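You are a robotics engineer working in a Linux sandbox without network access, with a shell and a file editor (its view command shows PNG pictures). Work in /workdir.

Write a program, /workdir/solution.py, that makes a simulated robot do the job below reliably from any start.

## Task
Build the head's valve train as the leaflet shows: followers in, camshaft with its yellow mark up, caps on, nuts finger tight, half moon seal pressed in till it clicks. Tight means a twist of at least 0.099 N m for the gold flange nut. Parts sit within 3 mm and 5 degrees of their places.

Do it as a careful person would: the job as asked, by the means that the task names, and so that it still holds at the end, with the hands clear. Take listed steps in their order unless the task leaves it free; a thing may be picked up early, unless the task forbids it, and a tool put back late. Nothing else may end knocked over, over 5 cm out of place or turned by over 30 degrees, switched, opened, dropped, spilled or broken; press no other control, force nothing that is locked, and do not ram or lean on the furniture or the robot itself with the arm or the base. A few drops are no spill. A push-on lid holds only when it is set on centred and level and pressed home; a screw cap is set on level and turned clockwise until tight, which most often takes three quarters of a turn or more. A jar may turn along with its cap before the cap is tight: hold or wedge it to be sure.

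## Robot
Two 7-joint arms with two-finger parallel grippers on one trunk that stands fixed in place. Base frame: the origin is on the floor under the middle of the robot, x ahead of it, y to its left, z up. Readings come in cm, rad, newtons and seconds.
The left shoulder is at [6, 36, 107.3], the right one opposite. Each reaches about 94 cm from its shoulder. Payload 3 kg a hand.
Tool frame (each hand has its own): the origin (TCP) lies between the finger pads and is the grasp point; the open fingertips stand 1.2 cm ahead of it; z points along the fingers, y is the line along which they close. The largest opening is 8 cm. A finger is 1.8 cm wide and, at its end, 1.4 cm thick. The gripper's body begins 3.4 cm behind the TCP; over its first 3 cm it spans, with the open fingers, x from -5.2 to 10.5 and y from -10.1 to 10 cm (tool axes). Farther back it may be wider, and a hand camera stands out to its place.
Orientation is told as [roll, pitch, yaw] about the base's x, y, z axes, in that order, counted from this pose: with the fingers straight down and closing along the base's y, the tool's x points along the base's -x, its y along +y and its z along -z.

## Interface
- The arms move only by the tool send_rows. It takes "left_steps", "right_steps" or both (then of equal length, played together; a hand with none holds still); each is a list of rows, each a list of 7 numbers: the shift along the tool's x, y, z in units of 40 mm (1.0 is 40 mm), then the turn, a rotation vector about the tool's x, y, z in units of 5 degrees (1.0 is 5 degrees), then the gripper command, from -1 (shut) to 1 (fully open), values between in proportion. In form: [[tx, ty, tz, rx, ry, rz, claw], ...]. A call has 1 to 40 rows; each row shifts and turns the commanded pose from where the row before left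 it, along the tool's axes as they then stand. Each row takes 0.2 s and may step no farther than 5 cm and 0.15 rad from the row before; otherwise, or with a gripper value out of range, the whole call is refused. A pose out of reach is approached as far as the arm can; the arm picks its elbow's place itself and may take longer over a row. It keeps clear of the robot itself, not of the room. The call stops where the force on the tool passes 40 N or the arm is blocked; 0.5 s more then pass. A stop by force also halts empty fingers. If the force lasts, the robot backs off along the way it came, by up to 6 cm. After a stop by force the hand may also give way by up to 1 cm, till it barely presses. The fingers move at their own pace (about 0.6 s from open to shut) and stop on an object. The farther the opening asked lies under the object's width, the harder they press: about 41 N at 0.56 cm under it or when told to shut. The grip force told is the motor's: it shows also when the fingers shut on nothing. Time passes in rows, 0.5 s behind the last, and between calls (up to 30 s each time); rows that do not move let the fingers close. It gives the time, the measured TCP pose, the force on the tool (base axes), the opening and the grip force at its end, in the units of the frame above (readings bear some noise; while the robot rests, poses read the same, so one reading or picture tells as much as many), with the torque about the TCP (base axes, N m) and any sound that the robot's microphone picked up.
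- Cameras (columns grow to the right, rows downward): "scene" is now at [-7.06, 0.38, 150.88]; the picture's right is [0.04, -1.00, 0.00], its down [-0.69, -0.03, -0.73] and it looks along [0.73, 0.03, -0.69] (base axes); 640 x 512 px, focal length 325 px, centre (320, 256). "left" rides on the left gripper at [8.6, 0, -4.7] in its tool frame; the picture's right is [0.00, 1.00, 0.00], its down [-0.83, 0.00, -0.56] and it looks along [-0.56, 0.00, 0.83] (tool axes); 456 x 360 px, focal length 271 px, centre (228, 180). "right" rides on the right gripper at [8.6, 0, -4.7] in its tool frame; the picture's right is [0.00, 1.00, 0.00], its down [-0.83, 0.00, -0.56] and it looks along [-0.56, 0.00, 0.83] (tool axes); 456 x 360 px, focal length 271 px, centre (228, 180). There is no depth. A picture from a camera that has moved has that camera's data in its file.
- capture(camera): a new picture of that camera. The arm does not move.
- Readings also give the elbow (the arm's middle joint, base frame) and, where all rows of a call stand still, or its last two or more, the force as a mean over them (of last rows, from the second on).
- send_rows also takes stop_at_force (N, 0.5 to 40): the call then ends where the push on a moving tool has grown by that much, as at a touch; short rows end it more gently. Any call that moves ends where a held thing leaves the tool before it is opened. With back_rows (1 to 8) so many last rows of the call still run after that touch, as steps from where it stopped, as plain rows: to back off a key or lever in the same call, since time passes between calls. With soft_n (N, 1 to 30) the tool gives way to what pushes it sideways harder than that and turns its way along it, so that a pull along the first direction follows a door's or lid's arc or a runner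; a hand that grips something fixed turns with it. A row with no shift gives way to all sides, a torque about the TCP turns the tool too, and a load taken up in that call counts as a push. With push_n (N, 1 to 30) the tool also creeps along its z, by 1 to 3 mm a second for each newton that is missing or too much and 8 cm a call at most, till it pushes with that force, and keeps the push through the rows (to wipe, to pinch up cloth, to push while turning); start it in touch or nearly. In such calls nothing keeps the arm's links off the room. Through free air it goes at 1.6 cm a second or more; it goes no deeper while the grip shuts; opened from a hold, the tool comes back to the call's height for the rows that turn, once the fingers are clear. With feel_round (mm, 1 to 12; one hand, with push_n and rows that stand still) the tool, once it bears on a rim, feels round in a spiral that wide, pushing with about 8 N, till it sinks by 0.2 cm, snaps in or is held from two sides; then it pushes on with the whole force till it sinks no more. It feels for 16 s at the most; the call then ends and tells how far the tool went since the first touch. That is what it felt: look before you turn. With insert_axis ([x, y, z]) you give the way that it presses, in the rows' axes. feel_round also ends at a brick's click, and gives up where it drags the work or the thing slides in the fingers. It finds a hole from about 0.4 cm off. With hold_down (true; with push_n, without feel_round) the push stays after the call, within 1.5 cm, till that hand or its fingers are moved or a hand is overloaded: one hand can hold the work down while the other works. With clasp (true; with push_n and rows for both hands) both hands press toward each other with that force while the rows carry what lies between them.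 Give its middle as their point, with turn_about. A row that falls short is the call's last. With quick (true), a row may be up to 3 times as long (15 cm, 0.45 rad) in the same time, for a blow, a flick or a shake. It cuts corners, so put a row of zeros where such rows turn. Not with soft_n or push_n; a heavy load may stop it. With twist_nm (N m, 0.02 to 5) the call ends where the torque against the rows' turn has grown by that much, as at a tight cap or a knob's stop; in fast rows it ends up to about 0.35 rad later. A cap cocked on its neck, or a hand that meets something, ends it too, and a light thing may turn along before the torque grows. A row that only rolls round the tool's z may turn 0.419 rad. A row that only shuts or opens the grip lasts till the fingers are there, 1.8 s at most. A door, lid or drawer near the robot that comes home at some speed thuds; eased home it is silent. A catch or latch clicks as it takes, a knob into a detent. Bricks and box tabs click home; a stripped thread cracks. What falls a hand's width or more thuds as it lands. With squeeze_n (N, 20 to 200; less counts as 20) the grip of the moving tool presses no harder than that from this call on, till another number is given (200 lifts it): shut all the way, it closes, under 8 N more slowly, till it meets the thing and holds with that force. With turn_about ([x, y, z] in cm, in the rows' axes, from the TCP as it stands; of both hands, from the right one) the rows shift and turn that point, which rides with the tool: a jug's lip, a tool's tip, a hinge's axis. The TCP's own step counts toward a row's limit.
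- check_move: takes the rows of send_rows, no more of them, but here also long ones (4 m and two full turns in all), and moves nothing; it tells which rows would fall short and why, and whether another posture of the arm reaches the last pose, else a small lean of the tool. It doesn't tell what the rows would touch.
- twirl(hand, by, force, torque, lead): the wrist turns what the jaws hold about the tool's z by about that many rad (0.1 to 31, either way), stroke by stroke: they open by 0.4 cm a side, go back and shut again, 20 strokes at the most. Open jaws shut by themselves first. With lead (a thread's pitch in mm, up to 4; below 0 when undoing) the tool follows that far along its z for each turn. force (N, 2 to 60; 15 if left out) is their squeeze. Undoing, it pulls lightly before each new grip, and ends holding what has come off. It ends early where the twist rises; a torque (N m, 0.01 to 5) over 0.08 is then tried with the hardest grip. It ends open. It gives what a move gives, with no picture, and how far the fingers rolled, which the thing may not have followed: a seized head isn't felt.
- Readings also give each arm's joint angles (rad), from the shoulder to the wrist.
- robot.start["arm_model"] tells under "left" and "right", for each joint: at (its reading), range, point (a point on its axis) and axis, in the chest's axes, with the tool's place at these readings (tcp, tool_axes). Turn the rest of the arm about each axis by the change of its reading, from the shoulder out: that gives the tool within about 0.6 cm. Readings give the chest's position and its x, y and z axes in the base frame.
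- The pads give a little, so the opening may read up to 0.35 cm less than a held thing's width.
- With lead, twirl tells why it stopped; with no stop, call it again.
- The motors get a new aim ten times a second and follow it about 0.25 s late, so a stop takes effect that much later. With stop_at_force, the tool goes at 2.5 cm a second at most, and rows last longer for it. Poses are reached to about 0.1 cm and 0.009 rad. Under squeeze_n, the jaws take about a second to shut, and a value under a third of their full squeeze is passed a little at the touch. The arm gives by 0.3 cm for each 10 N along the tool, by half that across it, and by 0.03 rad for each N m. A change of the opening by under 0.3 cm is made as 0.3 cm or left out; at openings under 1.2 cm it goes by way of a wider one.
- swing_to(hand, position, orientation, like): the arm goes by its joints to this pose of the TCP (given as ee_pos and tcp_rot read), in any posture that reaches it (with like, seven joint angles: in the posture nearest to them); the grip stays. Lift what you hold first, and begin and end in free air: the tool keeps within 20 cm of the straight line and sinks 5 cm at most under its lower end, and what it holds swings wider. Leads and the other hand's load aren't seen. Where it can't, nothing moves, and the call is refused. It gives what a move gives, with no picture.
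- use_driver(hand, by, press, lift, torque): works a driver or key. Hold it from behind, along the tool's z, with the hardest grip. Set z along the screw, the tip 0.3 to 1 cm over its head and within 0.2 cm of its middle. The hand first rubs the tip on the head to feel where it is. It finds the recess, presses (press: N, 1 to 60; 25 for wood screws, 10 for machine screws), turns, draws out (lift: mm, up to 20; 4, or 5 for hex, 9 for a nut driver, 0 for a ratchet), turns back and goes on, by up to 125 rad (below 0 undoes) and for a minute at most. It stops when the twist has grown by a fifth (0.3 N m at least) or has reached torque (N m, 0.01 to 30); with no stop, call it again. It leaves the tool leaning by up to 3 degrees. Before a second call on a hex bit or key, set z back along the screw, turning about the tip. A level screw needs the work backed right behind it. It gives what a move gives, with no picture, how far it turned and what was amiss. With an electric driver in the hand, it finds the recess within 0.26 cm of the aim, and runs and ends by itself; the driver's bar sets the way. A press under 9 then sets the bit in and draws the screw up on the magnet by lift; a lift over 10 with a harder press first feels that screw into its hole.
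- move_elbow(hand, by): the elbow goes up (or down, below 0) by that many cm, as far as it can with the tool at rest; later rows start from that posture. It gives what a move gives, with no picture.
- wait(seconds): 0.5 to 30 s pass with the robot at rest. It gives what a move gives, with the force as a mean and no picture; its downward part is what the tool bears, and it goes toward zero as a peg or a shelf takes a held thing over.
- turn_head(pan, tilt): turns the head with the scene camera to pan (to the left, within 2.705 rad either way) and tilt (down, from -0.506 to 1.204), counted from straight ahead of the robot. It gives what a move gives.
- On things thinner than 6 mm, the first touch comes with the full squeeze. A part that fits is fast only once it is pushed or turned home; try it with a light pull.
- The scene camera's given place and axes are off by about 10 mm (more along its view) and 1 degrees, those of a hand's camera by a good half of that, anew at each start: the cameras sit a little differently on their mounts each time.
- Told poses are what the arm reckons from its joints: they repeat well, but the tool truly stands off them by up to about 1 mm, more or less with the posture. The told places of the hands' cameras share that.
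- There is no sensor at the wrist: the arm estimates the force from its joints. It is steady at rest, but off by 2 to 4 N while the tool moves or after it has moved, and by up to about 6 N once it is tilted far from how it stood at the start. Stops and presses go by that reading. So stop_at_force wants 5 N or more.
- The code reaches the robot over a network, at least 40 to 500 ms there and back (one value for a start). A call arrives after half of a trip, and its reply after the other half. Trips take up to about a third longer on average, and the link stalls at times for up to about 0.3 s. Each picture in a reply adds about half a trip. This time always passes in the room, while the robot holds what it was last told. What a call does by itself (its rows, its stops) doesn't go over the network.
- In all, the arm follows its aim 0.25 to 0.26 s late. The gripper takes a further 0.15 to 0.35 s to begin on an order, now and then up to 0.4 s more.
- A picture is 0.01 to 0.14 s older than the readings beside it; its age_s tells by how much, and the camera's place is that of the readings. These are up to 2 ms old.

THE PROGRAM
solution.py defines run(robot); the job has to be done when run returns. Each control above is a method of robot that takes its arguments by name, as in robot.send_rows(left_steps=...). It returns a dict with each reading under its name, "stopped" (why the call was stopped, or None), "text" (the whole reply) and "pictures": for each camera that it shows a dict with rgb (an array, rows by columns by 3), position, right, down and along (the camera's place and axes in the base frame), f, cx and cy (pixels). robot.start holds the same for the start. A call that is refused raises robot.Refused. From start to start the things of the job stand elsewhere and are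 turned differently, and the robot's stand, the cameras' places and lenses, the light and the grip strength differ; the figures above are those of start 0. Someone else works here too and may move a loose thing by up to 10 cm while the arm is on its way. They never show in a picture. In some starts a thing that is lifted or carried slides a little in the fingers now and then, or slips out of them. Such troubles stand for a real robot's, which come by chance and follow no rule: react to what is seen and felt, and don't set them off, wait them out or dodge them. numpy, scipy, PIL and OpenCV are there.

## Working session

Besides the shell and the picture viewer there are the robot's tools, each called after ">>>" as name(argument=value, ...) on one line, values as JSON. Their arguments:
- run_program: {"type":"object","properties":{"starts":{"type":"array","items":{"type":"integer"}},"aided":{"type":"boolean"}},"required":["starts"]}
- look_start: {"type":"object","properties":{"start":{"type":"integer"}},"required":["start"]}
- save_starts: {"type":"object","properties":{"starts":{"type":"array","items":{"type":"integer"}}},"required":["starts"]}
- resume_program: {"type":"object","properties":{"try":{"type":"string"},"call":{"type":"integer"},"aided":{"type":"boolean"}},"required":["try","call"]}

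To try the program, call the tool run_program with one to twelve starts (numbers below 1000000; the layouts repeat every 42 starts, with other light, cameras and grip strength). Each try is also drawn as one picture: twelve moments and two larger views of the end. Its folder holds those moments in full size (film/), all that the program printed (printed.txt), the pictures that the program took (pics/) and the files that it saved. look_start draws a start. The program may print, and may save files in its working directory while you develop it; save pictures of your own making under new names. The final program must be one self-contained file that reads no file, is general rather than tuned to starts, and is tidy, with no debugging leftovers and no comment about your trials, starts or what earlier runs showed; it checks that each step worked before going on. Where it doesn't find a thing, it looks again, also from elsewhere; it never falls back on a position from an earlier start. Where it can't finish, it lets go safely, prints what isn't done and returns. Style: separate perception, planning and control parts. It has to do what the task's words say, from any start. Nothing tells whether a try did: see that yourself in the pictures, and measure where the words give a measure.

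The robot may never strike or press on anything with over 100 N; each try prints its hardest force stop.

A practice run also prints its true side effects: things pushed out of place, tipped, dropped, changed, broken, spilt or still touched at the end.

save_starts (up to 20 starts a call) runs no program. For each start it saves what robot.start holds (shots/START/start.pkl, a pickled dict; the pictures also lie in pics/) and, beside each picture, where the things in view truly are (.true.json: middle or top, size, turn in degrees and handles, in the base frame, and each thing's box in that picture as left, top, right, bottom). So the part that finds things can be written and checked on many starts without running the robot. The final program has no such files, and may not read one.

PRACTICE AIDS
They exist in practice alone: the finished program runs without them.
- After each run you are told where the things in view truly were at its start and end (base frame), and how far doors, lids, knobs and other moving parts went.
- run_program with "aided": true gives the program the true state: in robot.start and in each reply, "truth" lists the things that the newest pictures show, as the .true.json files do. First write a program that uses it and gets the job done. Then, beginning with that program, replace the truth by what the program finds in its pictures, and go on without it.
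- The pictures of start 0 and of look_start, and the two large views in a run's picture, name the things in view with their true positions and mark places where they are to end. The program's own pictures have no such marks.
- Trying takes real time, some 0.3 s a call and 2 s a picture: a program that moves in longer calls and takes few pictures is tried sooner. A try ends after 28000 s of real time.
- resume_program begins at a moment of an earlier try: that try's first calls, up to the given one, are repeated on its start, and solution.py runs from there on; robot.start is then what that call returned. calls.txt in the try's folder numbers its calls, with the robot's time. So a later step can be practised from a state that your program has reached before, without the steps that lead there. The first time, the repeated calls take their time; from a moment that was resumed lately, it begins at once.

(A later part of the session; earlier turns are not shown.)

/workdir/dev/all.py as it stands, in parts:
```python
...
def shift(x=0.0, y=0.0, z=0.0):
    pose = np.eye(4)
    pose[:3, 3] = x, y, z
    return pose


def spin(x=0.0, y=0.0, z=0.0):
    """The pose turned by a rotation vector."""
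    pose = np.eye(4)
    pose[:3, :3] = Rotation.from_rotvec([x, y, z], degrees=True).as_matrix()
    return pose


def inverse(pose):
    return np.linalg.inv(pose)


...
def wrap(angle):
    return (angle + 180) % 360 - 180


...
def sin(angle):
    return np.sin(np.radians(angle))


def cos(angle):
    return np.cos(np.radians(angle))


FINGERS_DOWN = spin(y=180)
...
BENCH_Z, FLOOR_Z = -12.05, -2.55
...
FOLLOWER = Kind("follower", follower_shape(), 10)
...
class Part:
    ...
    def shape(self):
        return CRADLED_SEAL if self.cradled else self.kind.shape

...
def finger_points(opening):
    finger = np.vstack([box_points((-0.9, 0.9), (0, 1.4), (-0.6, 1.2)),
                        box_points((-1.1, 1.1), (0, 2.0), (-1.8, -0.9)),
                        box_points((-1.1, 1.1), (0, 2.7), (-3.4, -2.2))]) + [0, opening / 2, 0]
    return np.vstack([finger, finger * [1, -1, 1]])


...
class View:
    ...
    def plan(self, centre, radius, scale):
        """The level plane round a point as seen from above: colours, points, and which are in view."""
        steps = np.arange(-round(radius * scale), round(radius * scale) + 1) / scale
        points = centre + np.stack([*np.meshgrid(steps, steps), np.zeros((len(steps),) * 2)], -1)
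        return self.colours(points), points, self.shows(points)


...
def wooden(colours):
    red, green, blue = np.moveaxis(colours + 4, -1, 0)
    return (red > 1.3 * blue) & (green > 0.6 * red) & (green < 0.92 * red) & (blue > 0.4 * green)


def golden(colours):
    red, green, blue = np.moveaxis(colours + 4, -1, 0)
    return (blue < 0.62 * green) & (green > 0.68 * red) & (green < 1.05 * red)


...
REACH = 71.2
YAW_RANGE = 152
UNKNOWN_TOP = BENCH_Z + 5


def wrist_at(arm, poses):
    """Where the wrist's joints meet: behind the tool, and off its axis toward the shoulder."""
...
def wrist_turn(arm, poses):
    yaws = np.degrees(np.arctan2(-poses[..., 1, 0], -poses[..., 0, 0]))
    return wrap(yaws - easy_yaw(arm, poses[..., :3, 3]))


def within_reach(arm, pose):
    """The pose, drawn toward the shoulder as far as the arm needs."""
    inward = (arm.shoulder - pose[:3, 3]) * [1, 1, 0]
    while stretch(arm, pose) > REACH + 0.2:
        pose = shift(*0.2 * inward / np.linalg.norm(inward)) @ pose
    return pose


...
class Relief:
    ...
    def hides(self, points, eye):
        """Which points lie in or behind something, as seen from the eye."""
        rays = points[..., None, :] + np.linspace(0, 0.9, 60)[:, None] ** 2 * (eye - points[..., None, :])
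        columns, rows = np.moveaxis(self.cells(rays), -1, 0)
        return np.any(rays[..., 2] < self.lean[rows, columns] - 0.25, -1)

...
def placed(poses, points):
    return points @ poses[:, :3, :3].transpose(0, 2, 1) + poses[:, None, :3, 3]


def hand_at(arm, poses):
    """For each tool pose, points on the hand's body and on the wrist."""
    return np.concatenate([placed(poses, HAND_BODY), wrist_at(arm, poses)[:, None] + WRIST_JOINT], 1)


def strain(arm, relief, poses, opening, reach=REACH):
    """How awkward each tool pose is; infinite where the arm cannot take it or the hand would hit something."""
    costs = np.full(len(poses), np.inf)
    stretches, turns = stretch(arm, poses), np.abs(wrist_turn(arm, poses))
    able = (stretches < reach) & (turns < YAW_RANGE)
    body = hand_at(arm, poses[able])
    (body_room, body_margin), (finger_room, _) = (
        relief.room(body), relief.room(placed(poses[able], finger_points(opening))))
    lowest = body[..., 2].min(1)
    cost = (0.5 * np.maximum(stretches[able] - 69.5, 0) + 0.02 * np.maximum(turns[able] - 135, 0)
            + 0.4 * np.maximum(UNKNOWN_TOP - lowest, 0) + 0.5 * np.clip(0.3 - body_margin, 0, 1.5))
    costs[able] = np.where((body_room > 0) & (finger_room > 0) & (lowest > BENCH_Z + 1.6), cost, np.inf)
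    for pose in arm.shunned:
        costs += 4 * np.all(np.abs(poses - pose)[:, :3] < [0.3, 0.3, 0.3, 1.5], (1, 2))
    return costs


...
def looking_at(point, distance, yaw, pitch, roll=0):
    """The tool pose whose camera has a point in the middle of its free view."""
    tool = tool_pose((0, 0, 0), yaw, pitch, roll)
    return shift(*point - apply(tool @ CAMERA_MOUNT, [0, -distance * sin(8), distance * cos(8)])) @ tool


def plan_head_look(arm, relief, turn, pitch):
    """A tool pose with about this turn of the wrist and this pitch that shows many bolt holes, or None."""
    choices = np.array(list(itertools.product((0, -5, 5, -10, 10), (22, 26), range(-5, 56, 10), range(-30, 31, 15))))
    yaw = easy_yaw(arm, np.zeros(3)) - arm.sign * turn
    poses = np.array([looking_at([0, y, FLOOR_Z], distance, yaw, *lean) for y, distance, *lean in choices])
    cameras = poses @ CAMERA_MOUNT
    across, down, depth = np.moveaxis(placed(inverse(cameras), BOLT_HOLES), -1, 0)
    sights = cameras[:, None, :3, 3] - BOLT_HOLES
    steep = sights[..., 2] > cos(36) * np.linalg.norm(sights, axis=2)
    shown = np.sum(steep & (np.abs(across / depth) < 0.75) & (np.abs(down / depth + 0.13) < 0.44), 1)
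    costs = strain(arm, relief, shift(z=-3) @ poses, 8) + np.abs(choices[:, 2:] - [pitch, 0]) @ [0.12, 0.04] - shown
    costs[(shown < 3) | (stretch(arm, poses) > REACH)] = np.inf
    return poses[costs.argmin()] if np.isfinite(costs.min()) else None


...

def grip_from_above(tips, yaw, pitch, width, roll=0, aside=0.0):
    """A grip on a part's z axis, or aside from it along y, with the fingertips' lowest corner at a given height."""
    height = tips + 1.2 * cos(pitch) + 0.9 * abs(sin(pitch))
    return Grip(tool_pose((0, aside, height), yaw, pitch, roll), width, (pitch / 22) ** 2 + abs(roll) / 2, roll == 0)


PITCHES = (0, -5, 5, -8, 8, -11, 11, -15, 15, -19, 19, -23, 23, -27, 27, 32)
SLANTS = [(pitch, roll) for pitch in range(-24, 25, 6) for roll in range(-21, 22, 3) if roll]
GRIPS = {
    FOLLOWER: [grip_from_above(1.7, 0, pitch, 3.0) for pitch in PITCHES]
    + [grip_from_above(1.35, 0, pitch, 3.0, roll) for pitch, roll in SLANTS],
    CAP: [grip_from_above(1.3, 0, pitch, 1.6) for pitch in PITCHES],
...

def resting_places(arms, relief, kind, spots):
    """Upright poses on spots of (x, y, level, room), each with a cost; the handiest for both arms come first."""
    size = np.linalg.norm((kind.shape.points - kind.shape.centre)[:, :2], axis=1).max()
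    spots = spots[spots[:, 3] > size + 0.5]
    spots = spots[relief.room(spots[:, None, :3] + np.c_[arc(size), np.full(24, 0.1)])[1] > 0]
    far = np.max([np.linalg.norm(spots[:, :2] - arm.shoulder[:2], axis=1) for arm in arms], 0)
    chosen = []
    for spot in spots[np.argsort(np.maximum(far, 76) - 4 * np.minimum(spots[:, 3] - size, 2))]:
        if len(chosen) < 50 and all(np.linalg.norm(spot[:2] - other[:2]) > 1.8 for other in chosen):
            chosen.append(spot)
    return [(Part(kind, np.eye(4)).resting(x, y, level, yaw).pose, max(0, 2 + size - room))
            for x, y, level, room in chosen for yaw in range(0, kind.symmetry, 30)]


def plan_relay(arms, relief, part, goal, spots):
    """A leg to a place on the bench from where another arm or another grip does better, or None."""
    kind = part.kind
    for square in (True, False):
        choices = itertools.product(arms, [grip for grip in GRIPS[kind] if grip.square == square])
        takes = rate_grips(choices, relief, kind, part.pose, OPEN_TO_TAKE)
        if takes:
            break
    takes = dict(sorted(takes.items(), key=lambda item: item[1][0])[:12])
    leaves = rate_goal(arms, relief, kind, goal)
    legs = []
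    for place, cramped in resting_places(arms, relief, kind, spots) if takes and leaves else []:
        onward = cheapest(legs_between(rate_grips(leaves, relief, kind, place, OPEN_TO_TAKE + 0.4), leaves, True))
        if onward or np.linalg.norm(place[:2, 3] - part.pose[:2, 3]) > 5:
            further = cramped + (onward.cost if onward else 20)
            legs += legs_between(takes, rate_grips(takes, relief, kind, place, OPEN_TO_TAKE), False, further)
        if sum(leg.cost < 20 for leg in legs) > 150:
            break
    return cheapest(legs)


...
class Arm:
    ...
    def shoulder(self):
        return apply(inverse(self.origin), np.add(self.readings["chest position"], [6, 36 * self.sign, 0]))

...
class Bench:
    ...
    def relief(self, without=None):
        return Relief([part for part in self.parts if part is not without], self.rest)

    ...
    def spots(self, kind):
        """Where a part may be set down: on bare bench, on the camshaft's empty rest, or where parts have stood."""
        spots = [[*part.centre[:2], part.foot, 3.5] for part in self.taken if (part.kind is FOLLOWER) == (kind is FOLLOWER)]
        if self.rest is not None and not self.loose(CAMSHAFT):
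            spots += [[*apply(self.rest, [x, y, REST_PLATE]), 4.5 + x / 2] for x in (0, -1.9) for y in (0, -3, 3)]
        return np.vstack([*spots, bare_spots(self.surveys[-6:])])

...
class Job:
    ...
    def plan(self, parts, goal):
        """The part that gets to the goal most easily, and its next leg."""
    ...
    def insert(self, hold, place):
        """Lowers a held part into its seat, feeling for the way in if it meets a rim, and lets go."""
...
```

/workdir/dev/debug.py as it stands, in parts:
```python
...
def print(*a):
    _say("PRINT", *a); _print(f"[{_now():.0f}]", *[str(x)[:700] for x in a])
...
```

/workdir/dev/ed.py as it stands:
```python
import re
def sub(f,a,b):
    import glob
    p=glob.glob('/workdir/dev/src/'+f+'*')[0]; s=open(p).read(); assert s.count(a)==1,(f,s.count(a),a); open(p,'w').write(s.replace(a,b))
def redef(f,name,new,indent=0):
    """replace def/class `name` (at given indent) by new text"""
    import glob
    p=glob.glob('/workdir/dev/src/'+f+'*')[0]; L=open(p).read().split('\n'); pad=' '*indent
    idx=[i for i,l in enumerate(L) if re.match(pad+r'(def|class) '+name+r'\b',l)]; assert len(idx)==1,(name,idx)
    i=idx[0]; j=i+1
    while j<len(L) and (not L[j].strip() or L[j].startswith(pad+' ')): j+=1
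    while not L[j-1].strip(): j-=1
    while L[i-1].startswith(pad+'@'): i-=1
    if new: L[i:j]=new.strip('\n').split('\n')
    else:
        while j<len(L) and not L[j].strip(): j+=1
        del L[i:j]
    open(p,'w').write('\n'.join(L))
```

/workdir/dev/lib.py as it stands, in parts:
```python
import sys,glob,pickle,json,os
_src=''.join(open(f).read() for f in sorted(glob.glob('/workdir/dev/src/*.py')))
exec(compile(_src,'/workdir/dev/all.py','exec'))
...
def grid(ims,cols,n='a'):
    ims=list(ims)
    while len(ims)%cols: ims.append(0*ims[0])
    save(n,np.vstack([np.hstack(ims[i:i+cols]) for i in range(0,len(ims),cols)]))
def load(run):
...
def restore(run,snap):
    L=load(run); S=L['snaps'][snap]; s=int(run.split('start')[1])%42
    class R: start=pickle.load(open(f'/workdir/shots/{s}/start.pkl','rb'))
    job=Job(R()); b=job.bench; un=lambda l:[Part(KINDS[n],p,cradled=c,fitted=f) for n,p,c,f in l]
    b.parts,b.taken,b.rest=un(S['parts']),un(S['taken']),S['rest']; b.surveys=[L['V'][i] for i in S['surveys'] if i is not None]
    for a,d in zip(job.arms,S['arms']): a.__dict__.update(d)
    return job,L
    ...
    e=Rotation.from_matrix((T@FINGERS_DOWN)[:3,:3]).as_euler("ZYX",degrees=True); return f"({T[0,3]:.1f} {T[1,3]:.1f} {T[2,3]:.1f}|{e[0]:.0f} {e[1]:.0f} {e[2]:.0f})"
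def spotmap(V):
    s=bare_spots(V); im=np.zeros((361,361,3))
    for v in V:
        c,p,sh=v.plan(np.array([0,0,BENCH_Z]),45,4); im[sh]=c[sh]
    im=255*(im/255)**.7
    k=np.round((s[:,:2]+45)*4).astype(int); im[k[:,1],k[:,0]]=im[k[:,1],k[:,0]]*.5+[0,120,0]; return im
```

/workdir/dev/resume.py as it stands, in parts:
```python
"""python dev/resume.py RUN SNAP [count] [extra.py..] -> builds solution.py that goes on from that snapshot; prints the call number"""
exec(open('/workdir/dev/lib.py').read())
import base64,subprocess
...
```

View /workdir/view/a.png

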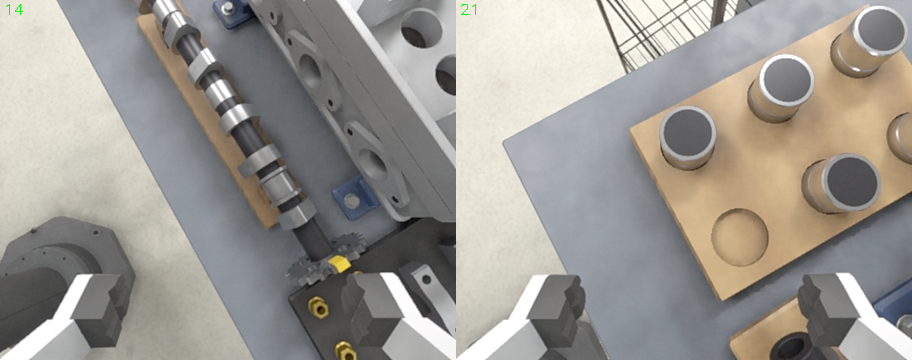

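```bash
cd /workdir; python - <<'E'
import pickle
s=pickle.load(open('shots/0/start.pkl','rb'))
for j in s['arm_model']['left']['joints'] if 'joints' in s['arm_model']['left'] else [s['arm_model']['left']]: print(j)
import glob
for k in range(42):
    s=pickle.load(open(f'shots/{k}/start.pkl','rb')); 
    if k<42: print(k,s['left_ee_pos'],s['left_joint angles'][1],s['right_ee_pos'],s['right_joint angles'][1],s['chest position'])
E
grep -h "POSTURE\|OFF AIM" runs/028*/log.txt | cut -c1-210 | head -60
```

```text
{'at': [0.22201, 0.33441, 0.10978, 1.69698, -0.04014, 1.11247, 0.34348], 'range': [[-2.86234, 2.86234], [-1.72788, 1.72788], [-2.86234, 2.86234], [0.10472, 3.03687], [-2.86234, 2.86234], [-0.57596, 3.12414], [-3.64774, 2.07694]], 'point': [[6.0, 36.0, 0.0], [6.0, 36.0, 0.0], [16.12, 33.72, 29.85], [23.47, 31.13, 27.16], [59.44, 18.61, 17.56], [59.44, 18.61, 17.56], [67.73, 15.65, 6.86]], 'axis': [[0.0, 0.0, -1.0], [0.2201, 0.9755, 0.0], [-0.3202, 0.0723, -0.9446], [0.3198, 0.9468, -0.036], [-0.8444, 0.3021, 0.4425], [0.3368, 0.9416, 0.0], [0.0001, 0.0, 1.0]], 'slides': [False, False, False, False, False, False, False], 'tcp': [67.73, 15.65, -3.14], 'tool_axes': [[-1.0, 0.0001, 0.0001], [0.0001, 1.0, 0.0], [-0.0001, 0.0, -1.0]]}
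0 [67.74, 15.67, 104.14] 0.335 [44.94, -28.82, 104.6] -0.438 [0.01, 0.01, 107.31]
1 [67.74, 16.28, 107.21] 0.307 [56.98, -32.98, 105.54] -0.093 [0.0, 0.0, 107.3]
2 [58.62, 17.82, 107.84] 0.023 [44.98, -25.31, 104.1] -0.401 [-0.01, -0.0, 107.32]
3 [54.85, 22.94, 104.48] -0.094 [51.82, -30.65, 109.9] -0.281 [0.01, -0.01, 107.3]
4 [47.82, 19.38, 103.86] -0.255 [54.63, -24.53, 107.93] -0.15 [-0.01, 0.01, 107.29]
5 [65.17, 22.09, 104.27] 0.204 [54.54, -29.22, 104.23] -0.138 [0.02, 0.01, 107.3]
6 [48.06, 7.15, 103.99] -0.079 [41.96, -33.23, 105.39] -0.569 [-0.01, 0.01, 107.3]
7 [48.31, 19.22, 104.65] -0.25 [58.2, -19.27, 105.41] 0.017 [-0.02, -0.0, 107.3]
8 [49.17, 16.44, 112.88] -0.264 [47.65, -25.28, 112.76] -0.4 [0.01, -0.0, 107.29]
9 [53.71, 15.92, 106.21] -0.079 [49.06, -29.27, 112.11] -0.375 [0.01, -0.01, 107.32]
10 [58.18, 20.58, 103.72] 0.024 [53.69, -32.06, 107.0] -0.204 [-0.01, -0.01, 107.3]
11 [56.0, 4.04, 104.4] 0.161 [53.38, -41.72, 105.51] -0.19 [0.0, -0.01, 107.3]
12 [67.07, 14.55, 109.07] 0.293 [46.81, -27.46, 112.59] -0.438 [0.01, -0.0, 107.28]
13 [54.24, 14.6, 112.58] -0.096 [49.9, -22.44, 111.94] -0.304 [0.01, 0.0, 107.29]
14 [42.46, 56.85, 105.78] -0.372 [44.27, -36.72, 108.4] -0.52 [-0.01, -0.0, 107.31]
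15 [67.28, 15.02, 103.3] 0.335 [56.24, -34.11, 102.8] -0.084 [0.0, -0.0, 107.31]
16 [47.83, -8.16, 103.39] 0.213 [39.51, -56.99, 110.57] -0.497 [0.0, -0.0, 107.3]
17 [54.66, 11.26, 113.2] -0.044 [53.43, -27.2, 110.06] -0.216 [0.01, -0.02, 107.31]
18 [58.13, 23.03, 105.38] -0.014 [47.41, -26.17, 104.83] -0.342 [-0.01, -0.02, 107.3]
19 [65.87, 19.84, 108.32] 0.211 [48.6, -22.82, 111.09] -0.34 [-0.0, 0.01, 107.29]
20 [40.94, 3.11, 109.97] -0.227 [45.14, -35.89, 105.55] -0.463 [-0.01, -0.02, 107.31]
21 [61.62, 15.13, 108.94] 0.126 [50.51, -29.31, 106.63] -0.286 [0.0, 0.0, 107.31]
22 [65.72, 13.96, 110.35] 0.255 [50.19, -25.72, 105.65] -0.265 [-0.0, -0.01, 107.31]
23 [60.54, 15.68, 105.93] 0.113 [51.63, -29.76, 107.79] -0.265 [0.02, 0.01, 107.3]
24 [58.25, 23.09, 108.51] -0.038 [46.99, -32.1, 105.89] -0.401 [-0.01, 0.0, 107.31]
25 [50.88, 14.58, 112.13] -0.187 [45.05, -26.2, 109.72] -0.468 [-0.02, 0.01, 107.28]
26 [60.67, 22.64, 112.3] 0.014 [47.23, -20.19, 104.97] -0.297 [0.01, -0.0, 107.3]
27 [49.28, 18.01, 106.66] -0.232 [60.99, -28.65, 110.64] -0.003 [0.0, 0.01, 107.29]
28 [47.99, 6.98, 103.91] -0.075 [42.89, -34.15, 106.83] -0.553 [0.01, -0.01, 107.3]
29 [59.69, 14.15, 110.32] 0.073 [54.39, -32.76, 107.85] -0.192 [0.01, 0.0, 107.29]
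30 [62.84, 24.29, 104.79] 0.119 [56.52, -28.85, 106.0] -0.098 [-0.02, 0.01, 107.31]
31 [54.21, 14.17, 105.51] -0.037 [47.8, -22.95, 111.95] -0.372 [-0.0, 0.02, 107.3]
32 [59.18, 18.78, 108.84] 0.021 [60.99, -33.35, 112.67] -0.026 [0.01, -0.0, 107.32]
33 [54.89, 12.08, 110.18] -0.031 [51.11, -23.54, 113.17] -0.283 [0.02, -0.01, 107.33]
34 [54.09, 19.72, 108.39] -0.129 [48.29, -21.09, 103.8] -0.26 [0.01, -0.01, 107.31]
35 [50.72, 19.69, 104.9] -0.188 [45.49, -26.16, 113.49] -0.476 [0.0, 0.0, 107.29]
36 [55.04, 22.61, 105.16] -0.096 [50.47, -23.88, 111.61] -0.297 [0.02, 0.01, 107.29]
37 [58.77, 20.13, 104.9] 0.031 [48.62, -24.52, 108.36] -0.333 [-0.0, 0.01, 107.3]
38 [54.05, 20.09, 113.05] -0.164 [53.19, -24.86, 107.84] -0.194 [0.01, 0.01, 107.3]
39 [51.44, 13.73, 109.15] -0.14 [54.77, -25.44, 112.32] -0.182 [0.02, 0.0, 107.3]
40 [40.77, 4.79, 110.71] -0.272 [48.88, -39.54, 106.09] -0.342 [-0.01, -0.01, 107.29]
41 [40.91, 3.37, 110.9] -0.237 [41.65, -34.23, 106.02] -0.588 [-0.0, 0.01, 107.29]
[ 2496.9]      OFF AIM (-16.71 -0.90 -7.28 | 31.2 -8.2 0.1) (-16.75 -0.84 -7.79 | 31.4 -8.1 0.2) [0.38, 0.859, 0.25, 1.649, -0.532, 0.654, 1.517] [-0.9, 2.7, -0.8]
[  454.2]      POSTURE right odd [-2.307, 0.857, 2.147, 2.501, -0.716, 1.292, -0.236] (-35.41 -37.07 21.81 | 30.0 0.1 0.3)
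[  565.3]      POSTURE right fine [-1.466, -0.902, 1.004, 2.505, 0.75, 1.319, -1.443] (-35.57 -36.91 21.99 | 30.1 0.1 -0.1)
[  682.0]      POSTURE right odd [-1.745, -0.96, 2.14, 2.075, 1.281, 0.649, -1.977] (-17.97 -5.14 -4.00 | 89.4 0.2 -11.9)
[  827.8]      OFF AIM (-6.06 -25.81 -4.99 | 180.0 42.0 0.0) (-5.54 -23.31 6.30 | 172.3 38.5 0.6) [-2.709, -0.562, 2.857, 2.046, 0.871, -0.119, -3.658] [1.2, 1.3, -1.0]
[  828.9]      OFF AIM (-6.06 -25.81 -4.99 | 180.0 42.0 0.0) (-5.46 -23.38 5.47 | 172.9 38.0 1.3) [-2.707, -0.583, 2.854, 2.037, 0.862, -0.119, -3.651] [0.9, 0.5, -1.4]
[  830.0]      OFF AIM (-6.06 -25.81 -4.99 | 180.0 42.0 0.0) (-5.47 -23.51 5.10 | 172.7 38.0 1.3) [-2.724, -0.588, 2.873, 2.035, 0.862, -0.127, -3.655] [2.3, 0.0, -0.4]
[  831.2]      OFF AIM (-6.06 -25.81 -4.99 | -180.0 42.0 0.0) (-5.46 -23.46 4.92 | 173.3 37.6 2.0) [-2.691, -0.597, 2.836, 2.032, 0.859, -0.113, -3.643] [1.6, 1.1, -0.7]
[  832.3]      OFF AIM (-6.06 -25.81 -4.99 | -180.0 42.0 0.0) (-5.38 -23.60 4.64 | 173.8 37.7 2.1) [-2.726, -0.6, 2.871, 2.028, 0.853, -0.126, -3.658] [0.6, 0.6, -1.5]
[ 2030.0]      POSTURE right fine [-1.239, -0.674, 0.848, 2.515, 0.529, 1.171, -1.267] (-35.22 -37.06 22.10 | 30.4 0.2 0.1)
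[  518.1]      OFF AIM (-15.89 -3.56 1.25 | 90.0 42.0 0.0) (-18.79 9.78 1.23 | 119.2 42.0 -0.2) [1.587, 1.007, -1.161, 2.143, -2.841, -0.578, 1.436] [0.4, 0.1, -1.0]
[  518.9]      OFF AIM (-15.89 -3.56 1.25 | 90.0 42.0 0.0) (-18.57 8.24 1.27 | 115.8 41.5 -1.0) [1.553, 1.004, -1.169, 2.152, -2.826, -0.576, 1.433] [0.0, 0.5, -1.6]
[  519.7]      OFF AIM (-15.89 -3.56 1.25 | 90.0 42.0 0.0) (-18.42 6.97 1.31 | 112.8 41.6 -1.8) [1.518, 0.995, -1.159, 2.152, -2.852, -0.572, 1.473] [1.5, 0.0, -1.0]
[  522.3]      OFF AIM (-15.89 -3.56 1.25 | 90.0 42.0 0.0) (-18.73 9.07 1.39 | 117.5 41.7 -0.9) [1.573, 0.995, -1.162, 2.152, -2.85, -0.572, 1.447] [-0.2, 0.2, -0.6]
[  523.1]      OFF AIM (-15.89 -3.56 1.25 | 90.0 42.0 0.0) (-18.57 7.67 1.36 | 114.7 41.4 -1.4) [1.539, 0.995, -1.168, 2.157, -2.836, -0.571, 1.443] [0.6, 0.6, -1.4]
[  524.0]      OFF AIM (-15.89 -3.56 1.25 | 90.0 42.0 0.0) (-18.36 6.56 1.39 | 112.3 41.1 -1.9) [1.511, 0.993, -1.173, 2.159, -2.826, -0.571, 1.44] [0.9, -0.1, -0.4]
[  526.7]      OFF AIM (-15.89 -3.56 1.25 | 90.0 42.0 0.0) (-18.77 8.97 1.44 | 116.8 41.9 -1.5) [1.583, 1.007, -1.18, 2.159, -2.82, -0.571, 1.429] [0.8, 0.7, -0.8]
[  527.5]      OFF AIM (-15.89 -3.56 1.25 | 90.0 42.0 0.0) (-18.61 7.76 1.44 | 113.9 41.6 -2.1) [1.543, 0.99, -1.161, 2.157, -2.855, -0.569, 1.475] [1.9, 0.8, -1.0]
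[  528.3]      OFF AIM (-15.89 -3.56 1.25 | 90.0 42.0 0.0) (-18.47 6.66 1.40 | 111.9 41.6 -2.1) [1.517, 0.993, -1.164, 2.157, -2.847, -0.574, 1.471] [1.6, 0.8, -0.2]
[  530.9]      OFF AIM (-15.89 -3.56 1.25 | 90.0 42.0 0.0) (-18.68 8.98 1.38 | 117.5 41.6 -0.7) [1.567, 0.995, -1.162, 2.15, -2.845, -0.572, 1.44] [0.9, 0.2, 0.0]
[  531.7]      OFF AIM (-15.89 -3.56 1.25 | 90.0 42.0 0.0) (-18.45 7.55 1.34 | 114.5 41.4 -1.2) [1.532, 0.998, -1.168, 2.15, -2.831, -0.578, 1.438] [0.5, 0.1, -1.3]
[  532.5]      OFF AIM (-15.89 -3.56 1.25 | 90.0 42.0 0.0) (-18.31 6.35 1.45 | 112.0 41.0 -1.8) [1.499, 0.983, -1.161, 2.154, -2.85, -0.572, 1.463] [0.8, 1.1, -1.0]
[  535.1]      OFF AIM (-15.89 -3.56 1.25 | 90.0 42.0 0.0) (-18.77 9.03 1.37 | 116.9 41.9 -1.1) [1.574, 1.002, -1.166, 2.152, -2.843, -0.574, 1.45] [0.0, 0.1, -1.5]
[  535.9]      OFF AIM (-15.89 -3.56 1.25 | 90.0 42.0 0.0) (-18.47 7.67 1.40 | 114.0 41.6 -1.7) [1.541, 1.004, -1.171, 2.152, -2.829, -0.578, 1.449] [-0.1, -0.3, 0.4]
[  536.8]      OFF AIM (-15.89 -3.56 1.25 | 90.0 42.0 0.0) (-18.36 6.43 1.42 | 111.3 41.3 -2.3) [1.503, 0.986, -1.159, 2.154, -2.855, -0.574, 1.484] [0.3, -0.8, 0.0]
[  539.3]      OFF AIM (-15.89 -3.56 1.25 | 90.0 42.0 0.0) (-18.76 9.06 1.31 | 117.5 41.9 -1.1) [1.574, 0.997, -1.159, 2.154, -2.855, -0.567, 1.457] [1.3, -1.2, -1.2]
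[  540.1]      OFF AIM (-15.89 -3.56 1.25 | 90.0 42.0 0.0) (-18.58 7.81 1.28 | 114.6 41.6 -1.6) [1.545, 0.997, -1.164, 2.157, -2.841, -0.569, 1.456] [1.2, -0.8, -0.8]
[  540.9]      OFF AIM (-15.89 -3.56 1.25 | 90.0 42.0 0.0) (-18.40 6.57 1.38 | 112.6 41.6 -1.6) [1.515, 1.0, -1.169, 2.155, -2.834, -0.574, 1.45] [0.3, 0.2, -1.1]
[  543.5]      OFF AIM (-15.89 -3.56 1.25 | 90.0 42.0 0.0) (-18.73 9.03 1.38 | 117.2 41.4 -1.3) [1.576, 0.995, -1.171, 2.159, -2.827, -0.567, 1.426] [1.6, 0.8, -1.6]
[  544.3]      OFF AIM (-15.89 -3.56 1.25 | 90.0 42.0 0.0) (-18.53 7.81 1.39 | 114.9 41.4 -1.3) [1.538, 0.986, -1.157, 2.152, -2.857, -0.572, 1.463] [0.5, -0.6, -0.5]
[  545.1]      OFF AIM (-15.89 -3.56 1.25 | 90.0 42.0 0.0) (-18.41 6.58 1.40 | 112.0 40.9 -2.2) [1.508, 0.983, -1.164, 2.159, -2.841, -0.567, 1.459] [0.5, 0.0, -1.0]
[  545.9]  OFF AIM (-20.59 -11.82 21.84 | 29.8 -0.0 0.0) (-18.54 6.22 1.79 | 110.2 40.4 -2.9) [1.506, 0.97, -1.176, 2.168, -2.838, -0.572, 1.461] [1.0, 0.0, -1.5]
[  546.7]  OFF AIM (-20.59 -11.82 21.84 | 29.8 -0.0 0.0) (-18.60 5.83 2.05 | 108.8 39.4 -3.5) [1.496, 0.949, -1.183, 2.176, -2.833, -0.571, 1.456] [1.0, 0.3, -0.9]
[  547.5]  OFF AIM (-20.59 -11.82 21.84 | 29.8 -0.0 0.0) (-18.81 5.55 2.41 | 107.6 39.0 -4.0) [1.497, 0.939, -1.196, 2.187, -2.831, -0.574, 1.457] [0.7, -0.6, -1.5]
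[  686.3]      OFF AIM (-35.38 69.04 21.95 | -30.1 0.0 -0.0) (-35.87 68.77 21.96 | -29.5 -0.0 0.1) [-0.066, -0.475, -0.223, 2.569, -0.119, 1.04, -0.719] [0.0, 0.0, 0.7]
[  691.9]      POSTURE right odd [-1.874, -0.983, 2.423, 1.677, 0.08, 0.492, -1.838] (-13.47 23.84 -2.93 | 150.1 31.9 -0.3)
[  778.6]      OFF AIM (-9.02 -24.40 -5.06 | 180.0 42.0 0.0) (-9.05 -24.15 2.53 | 179.9 41.9 0.5) [-2.859, -0.731, 2.461, 2.051, -1.004, -0.576, -2.098] [2.4, 0.5, -0.5]
[  779.5]      OFF AIM (-9.02 -24.40 -5.06 | 180.0 42.0 0.0) (-9.00 -24.02 0.73 | 179.7 41.2 1.0) [-2.861, -0.766, 2.477, 2.049, -0.948, -0.572, -2.133] [1.3, 1.2, 1.6]
[  780.4]      OFF AIM (-9.02 -24.40 -5.06 | 180.0 42.0 0.0) (-9.02 -24.02 -0.16 | -179.9 41.1 1.7) [-2.843, -0.796, 2.464, 2.046, -0.916, -0.585, -2.147] [2.6, -0.7, 0.4]
[  781.5]      OFF AIM (-9.02 -24.40 -5.06 | 180.0 42.0 0.0) (-8.86 -23.91 -1.23 | 179.9 40.7 1.9) [-2.861, -0.81, 2.494, 2.04, -0.885, -0.571, -2.176] [2.5, -0.8, -0.1]
[  782.3]      OFF AIM (-9.02 -24.40 -5.06 | 180.0 42.0 0.0) (-8.83 -23.81 -2.06 | 179.9 40.7 1.9) [-2.852, -0.836, 2.489, 2.033, -0.862, -0.583, -2.18] [1.8, -0.1, -0.1]
[  783.3]      OFF AIM (-9.02 -24.40 -5.06 | 180.0 42.0 0.0) (-8.85 -23.86 -2.36 | 179.9 40.6 2.3) [-2.843, -0.846, 2.484, 2.033, -0.848, -0.583, -2.182] [0.5, -0.2, -1.1]
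[  784.4]      OFF AIM (-9.02 -24.40 -5.06 | 180.0 42.0 0.0) (-8.80 -23.75 -2.69 | 179.9 40.6 2.3) [-2.84, -0.855, 2.482, 2.03, -0.84, -0.586, -2.183] [0.4, 0.6, -0.5]
[  785.2]      OFF AIM (-9.02 -24.40 -5.06 | 180.0 42.0 0.0) (-8.83 -23.76 -2.90 | 179.9 40.6 2.3) [-2.838, -0.862, 2.48, 2.028, -0.834, -0.59, -2.185] [0.5, 1.0, -0.6]
[  786.1]      OFF AIM (-9.02 -24.40 -5.06 | 180.0 42.0 0.0) (-8.77 -23.78 -3.09 | -179.8 40.0 2.8) [-2.843, -0.86, 2.487, 2.021, -0.85, -0.572, -2.178] [-0.2, 1.1, 0.3]
[  787.2]      OFF AIM (-9.02 -24.40 -5.06 | 180.0 42.0 0.0) (-8.76 -23.76 -3.30 | -179.8 40.0 2.8) [-2.843, -0.867, 2.487, 2.019, -0.845, -0.576, -2.178] [-0.7, 0.3, 0.9]
[  788.1]      OFF AIM (-9.02 -24.40 -5.06 | 180.0 42.0 0.0) (-8.74 -23.66 -3.51 | -179.8 40.0 2.7) [-2.857, -0.864, 2.508, 2.023, -0.827, -0.569, -2.206] [0.3, 1.2, 0.8]
[  789.0]      OFF AIM (-9.02 -24.40 -5.06 | 180.0 42.0 0.0) (-8.76 -23.71 -3.58 | -179.8 40.0 2.7) [-2.855, -0.866, 2.506, 2.021, -0.824, -0.571, -2.206] [0.5, 1.6, 0.8]
[  790.1]      OFF AIM (-9.02 -24.40 -5.06 | 180.0 42.0 0.0) (-8.67 -23.70 -3.71 | -179.8 40.0 2.7) [-2.857, -0.871, 2.508, 2.018, -0.824, -0.571, -2.204] [0.8, 1.1, 0.2]
[  791.0]      OFF AIM (-9.02 -24.40 -5.06 | 180.0 42.0 0.0) (-8.66 -23.69 -3.82 | -179.8 40.0 2.7) [-2.855, -0.874, 2.506, 2.016, -0.82, -0.572, -2.206] [0.0, 1.2, 0.1]
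[  791.9]      OFF AIM (-9.02 -24.40 -5.06 | 180.0 42.0 0.0) (-8.67 -23.68 -3.91 | -179.8 40.0 2.7) [-2.855, -0.878, 2.506, 2.016, -0.819, -0.574, -2.206] [0.4, 1.9, 0.2]
[  793.0]      OFF AIM (-9.02 -24.40 -5.06 | 180.0 42.0 0.0) (-8.66 -23.71 -4.01 | 179.5 40.0 2.7) [-2.848, -0.88, 2.503, 2.018, -0.806, -0.571, -2.204] [0.2, 2.4, 0.5]
[  793.8]      OFF AIM (-9.02 -24.40 -5.06 | 180.0 42.0 0.0) (-8.69 -23.69 -4.12 | 179.7 40.0 2.7) [-2.848, -0.883, 2.503, 2.016, -0.805, -0.572, -2.204] [-0.7, 1.5, -0.2]
[  794.7]      OFF AIM (-9.02 -24.40 -5.06 | 180.0 42.0 0.0) (-8.69 -23.68 -4.11 | 179.7 40.0 2.7) [-2.848, -0.883, 2.503, 2.016, -0.805, -0.572, -2.204] [-0.8, 1.8, -0.1]
[  795.8]      OFF AIM (-9.02 -24.40 -5.06 | 180.0 42.0 0.0) (-8.67 -23.68 -4.22 | 179.7 40.0 2.7) [-2.847, -0.887, 2.503, 2.016, -0.803, -0.574, -2.204] [-0.5, 1.9, -0.5]
[  796.7]      OFF AIM (-9.02 -24.40 -5.06 | 180.0 42.0 0.0) (-8.68 -23.68 -4.33 | 179.7 39.9 2.7) [-2.847, -0.89, 2.503, 2.014, -0.801, -0.576, -2.204] [0.4, 1.3, -0.7]
[  797.6]      OFF AIM (-9.02 -24.40 -5.06 | 180.0 42.0 0.0) (-8.68 -23.67 -4.31 | 179.7 40.0 2.7) [-2.847, -0.89, 2.501, 2.014, -0.801, -0.576, -2.204] [0.2, 1.2, -0.6]
[  798.7]      OFF AIM (-9.02 -24.40 -5.06 | 180.0 42.0 0.0) (-8.68 -23.67 -4.31 | 179.7 40.0 2.7) [-2.847, -0.89, 2.501, 2.014, -0.801, -0.576, -2.204] [0.2, 1.2, -0.7]
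[  799.8]      OFF AIM (-9.02 -24.40 -5.06 | 180.0 42.0 0.0) (-8.68 -23.67 -4.36 | -179.8 39.9 2.8) [-2.852, -0.892, 2.503, 2.011, -0.812, -0.579, -2.204] [1.4, 0.3, 0.8]
[  800.6]      OFF AIM (-9.02 -24.40 -5.06 | 180.0 42.0 0.0) (-8.58 -23.67 -4.39 | -179.8 39.9 2.7) [-2.854, -0.894, 2.505, 2.007, -0.812, -0.579, -2.203] [0.5, 0.7, 1.1]
```

```bash
cd /workdir; cp -r dev/src dev/src_028; cat > /tmp/e1.py <<'E'
import sys; sys.path.insert(0,'/workdir/dev')
from ed import *
# ---------- planning: posture ----------
sub('e','''UNKNOWN_TOP = BENCH_Z + 5
''','''UPPER_ARM, FOREARM = 32.66, 39.28
UNKNOWN_TOP = BENCH_Z + 5
''')
sub('e','''def within_reach(arm, pose):''','''def corner_angle(side, other_side, opposite):
    return np.degrees(np.arccos(np.clip((side ** 2 + other_side ** 2 - opposite ** 2) / (2 * side * other_side), -1, 1)))


def posture_cost(arm, poses, reach=REACH):
    """How near each tool pose brings an arm with its elbow up to a joint's end or to a singularity."""
    way = wrist_at(arm, poses) - arm.shoulder
    span, level = np.linalg.norm(way, axis=1), np.linalg.norm(way[:, :2], axis=1)
    outward = way * [1, 1, 0] / level[:, None]
    slope = np.degrees(np.arctan2(level, -way[:, 2]))
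    shoulder_lean = 165.4 - slope - corner_angle(UPPER_ARM, span, FOREARM)
    forearm_lean = slope - corner_angle(FOREARM, span, UPPER_ARM) - 12.1
    bend = forearm_lean - np.degrees(np.arctan2(np.sum(poses[:, :3, 2] * outward, 1), -poses[:, 2, 2]))
    forearm = outward * sin(forearm_lean)[:, None] - np.outer(cos(forearm_lean), [0, 0, 1])
    x, y, _ = np.einsum("nij,ni->jn", poses[:, :3, :3], forearm)
    turns = np.abs(wrist_turn(arm, poses))
    leaning_turns = np.abs(wrap(np.degrees(np.arctan2(-y, -x)) + 45 * arm.sign))
    costs = (0.5 * np.maximum(span - 69.5, 0) + 0.02 * np.maximum(np.maximum(turns, leaning_turns) - 135, 0)
             + 0.1 * np.maximum(28 - bend, 0) + 0.15 * np.maximum(10 - shoulder_lean, 0))
    return np.where((span < reach) & (turns < YAW_RANGE) & (leaning_turns < YAW_RANGE + 10) & (bend > 10), costs, np.inf)


def within_reach(arm, pose):''')
redef('e','glide','''
def bearings(arm, pose):
    """A tool pose as the shoulder sees it: heading, distance, height, the two leans, and the twist."""
    x, y, z = pose[:3, 3] - arm.shoulder
    heading = np.degrees(np.arctan2(y, x))
    rotation = Rotation.from_matrix((spin(z=-heading) @ pose @ FINGERS_DOWN)[:3, :3])
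    twist = wrap(2 * np.degrees(np.arctan2(*rotation.as_quat()[2:])) + 45 * arm.sign) - 45 * arm.sign
    lean = (rotation * Rotation.from_euler("z", -twist, degrees=True)).as_rotvec(degrees=True)
    return np.array([heading, np.hypot(x, y), z, *lean[:2], twist])


def glide(arm, start, goal, step=4.0):
    """The poses from one to another in an arc round the shoulder, with the wrist turning the way that it can."""
    def poses(count):
        return [shift(*arm.shoulder) @ spin(z=heading) @ shift(distance, 0, z) @ spin(*lean) @ spin(z=twist) @ FINGERS_DOWN
                for heading, distance, z, *lean, twist in np.linspace(bearings(arm, start), bearings(arm, goal), count + 1)]

    sample = np.array(poses(6))
    changes = inverse(sample[:-1]) @ sample[1:]
    turn = np.degrees(Rotation.from_matrix(changes[:, :3, :3]).magnitude()).max()
    return poses(int(6 * max(np.linalg.norm(changes[:, :3, 3], axis=1).max() / step, turn / 8)) + 1)[1:]
''')
redef('e','strain','''
def strain(arm, relief, poses, opening, reach=REACH):
    """How awkward each tool pose is; infinite where the arm cannot take it or the hand would hit something."""
    costs = posture_cost(arm, poses, reach)
    able = np.isfinite(costs)
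    body = hand_at(arm, poses[able])
    (body_room, body_margin), (finger_room, _) = (
        relief.room(body), relief.room(placed(poses[able], finger_points(opening))))
    lowest = body[..., 2].min(1)
    cramped = 0.4 * np.maximum(UNKNOWN_TOP - lowest, 0) + 0.5 * np.clip(0.3 - body_margin, 0, 1.5)
    costs[able] += np.where((body_room > 0) & (finger_room > 0) & (lowest > BENCH_Z + 1.6), cramped, np.inf)
    for pose in arm.shunned:
        costs += 4 * np.all(np.abs(poses - pose)[:, :3] < [0.3, 0.3, 0.3, 1.5], (1, 2))
    return costs
''')
redef('e','route','''
def route(arm, relief, goal, load, clearance=1.5):
    """The poses from where the arm is to a goal: up as far as needed, across, and down."""
    start = arm.aim
    across = np.array([within_reach(arm, pose) for pose in [start] + glide(arm, start, goal, 1.0)])
    ahead = np.vstack([finger_points(arm.gap), finger_points(max(arm.gap, arm.opening)), load])
    points = np.concatenate([hand_at(arm, across), placed(across, ahead)], 1)
    clear = np.minimum(relief.room(points)[1], points[..., 2].min(1) - BENCH_Z - 1.3)
    height = np.max(across[:, 2, 3] + clearance - clear)
    first, last = (within_reach(arm, shift(z=max(0, height - pose[2, 3])) @ pose) for pose in (start, goal))
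    way = [within_reach(arm, pose) for pose in glide(arm, first, last)]
    if first[2, 3] > start[2, 3]:
        way = [within_reach(arm, pose) for pose in glide(arm, start, shift(z=height - start[2, 3]) @ start, 2.0)] + [first] + way
    if last[2, 3] > goal[2, 3]:
        way += [last] * 2 + [within_reach(arm, pose) for pose in glide(arm, shift(z=height - goal[2, 3]) @ goal, goal, 2.0)]
    return [step for before, after in zip([start] + way, way + [goal]) for step in glide(arm, before, after, 4.8)]
''')
sub('e','''def plan_head_look(''','''def plan_blind_look(arm, point):
    """A tool pose that looks down on a point from so high that nothing on the bench is in the way, or None."""
    choices = np.array(list(itertools.product(range(0, 360, 30), (36, 25))))
    poses = np.array([looking_at(point, 32.5, *choice) for choice in choices])
    costs = posture_cost(arm, poses) + np.abs(sin(choices[:, 0])) + 0.15 * (36 - choices[:, 1])
    return poses[costs.argmin()] if np.isfinite(costs.min()) else None


def plan_head_look(''')
sub('e','''def grip_from_above(tips, yaw, pitch, width, roll=0, aside=0.0):''','''def grip_from_above(tips, yaw, pitch, width, roll=0, aside=0.0, cost=0.0):''')
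sub('e','''width, (pitch / 22) ** 2 + abs(roll) / 2, roll == 0)''','''width, cost + (pitch / 22) ** 2 + abs(roll) / 2, roll == 0)''')
sub('e','''    FOLLOWER: [grip_from_above(1.7, 0, pitch, 3.0) for pitch in PITCHES]
    + [grip_from_above(1.35, 0, pitch, 3.0, roll) for pitch, roll in SLANTS],''','''    FOLLOWER: [grip_from_above(tips, 0, pitch, 3.0, cost=cost) for tips, cost in DEPTHS for pitch in PITCHES]
    + [grip_from_above(1.0, 0, pitch, 3.0, roll) for pitch, roll in SLANTS],''')
sub('e','''GRIPS = {''','''DEPTHS = [(0.95, 0), (1.3, 1.5), (1.7, 4)]
GRIPS = {''')
sub('e','''        if onward or np.linalg.norm(place[:2, 3] - part.pose[:2, 3]) > 5:''','''        if onward or remoteness(arms, place[:3, 3]) < remoteness(arms, part.centre) - 3:''')
sub('e','''    far = np.max([np.linalg.norm(spots[:, :2] - arm.shoulder[:2], axis=1) for arm in arms], 0)
    chosen = []
    for spot in spots[np.argsort(np.maximum(far, 76) - 4''','''    chosen = []
    for spot in spots[np.argsort(np.maximum(remoteness(arms, spots), 76) - 4''')
sub('e','''def resting_places(''','''def remoteness(arms, points):
    """How far points are from the farther shoulder."""
    return np.max([np.linalg.norm(points[..., :2] - arm.shoulder[:2], axis=-1) for arm in arms], 0)


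def resting_places(''')
# ---------- finding ----------
redef('d','bare_spots','''
def bare_spots(views, relief):
    """Rows of x, y, level and the room round it for the bare bench that the pictures show round the head."""
    scale = 4
    plans = [view.plan(np.array([0, 0, BENCH_Z]), 40, scale) for view in views]
    points = plans[0][1]
    by_head = (np.abs(points[..., 0]) < 20) & (np.abs(points[..., 1] - 7) < 22)
    bare = np.zeros(points.shape[:2], bool)
    for view, (colours, _, shown) in zip(views, plans):
        tones = np.log(cv2.GaussianBlur(colours, (0, 0), 1) + 8)
        slope = np.hypot(cv2.Sobel(tones, -1, 1, 0), cv2.Sobel(tones, -1, 0, 1)).max(2) / 8 * scale
        smooth = shown & (slope < 0.3) & (points[..., 0] < 12) & ~wooden(colours)
        smooth[smooth] = ~relief.hides(points[smooth], view.eye)
        if np.sum(smooth & by_head) > 30 * scale ** 2:
            change = tones - np.median(tones[smooth & by_head], 0)
            bare |= smooth & (np.ptp(change, axis=2) < 0.1) & (np.abs(change.mean(2) + 0.1) < 0.6)
    room = cv2.distanceTransform(bare.astype(np.uint8), cv2.DIST_L2, 5) / scale
    return np.c_[points[room > 1.5], room[room > 1.5]]
''')
sub('g','bare_spots(self.surveys[-6:])','bare_spots(self.surveys[-6:], self.relief())')
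sub('d','''(green > 0.68 * red) & (green < 1.05 * red)''','''(green > 0.68 * red - 4) & (green < 1.05 * red)''')
E
python /tmp/e1.py; sed -i 's/def spotmap(V):/def spotmap(V,relief):/; s/s=bare_spots(V); im/s=bare_spots(V,relief); im/' dev/lib.py
cat > /tmp/t2.py <<'E'
exec(open('/workdir/dev/lib.py').read())
import time
ims=[]
for s in (26,1,21,7,16,20,3,5):
    job,L=restore(f'028_start{s}',0); t=time.time()
    im=spotmap(job.bench.surveys,job.bench.relief())[:, :260]; print(s,time.time()-t); im=np.ascontiguousarray(im); cv2.putText(im,str(s),(3,14),0,.5,(255,0,0),1); ims.append(im)
grid(ims,4)
E
python /tmp/t2.py
```

```text
26 0.7641890048980713
1 0.9038970470428467
21 0.8136157989501953
7 0.6824402809143066
16 0.6289169788360596
20 0.6558170318603516
3 0.6782238483428955
5 0.7533645629882812
```

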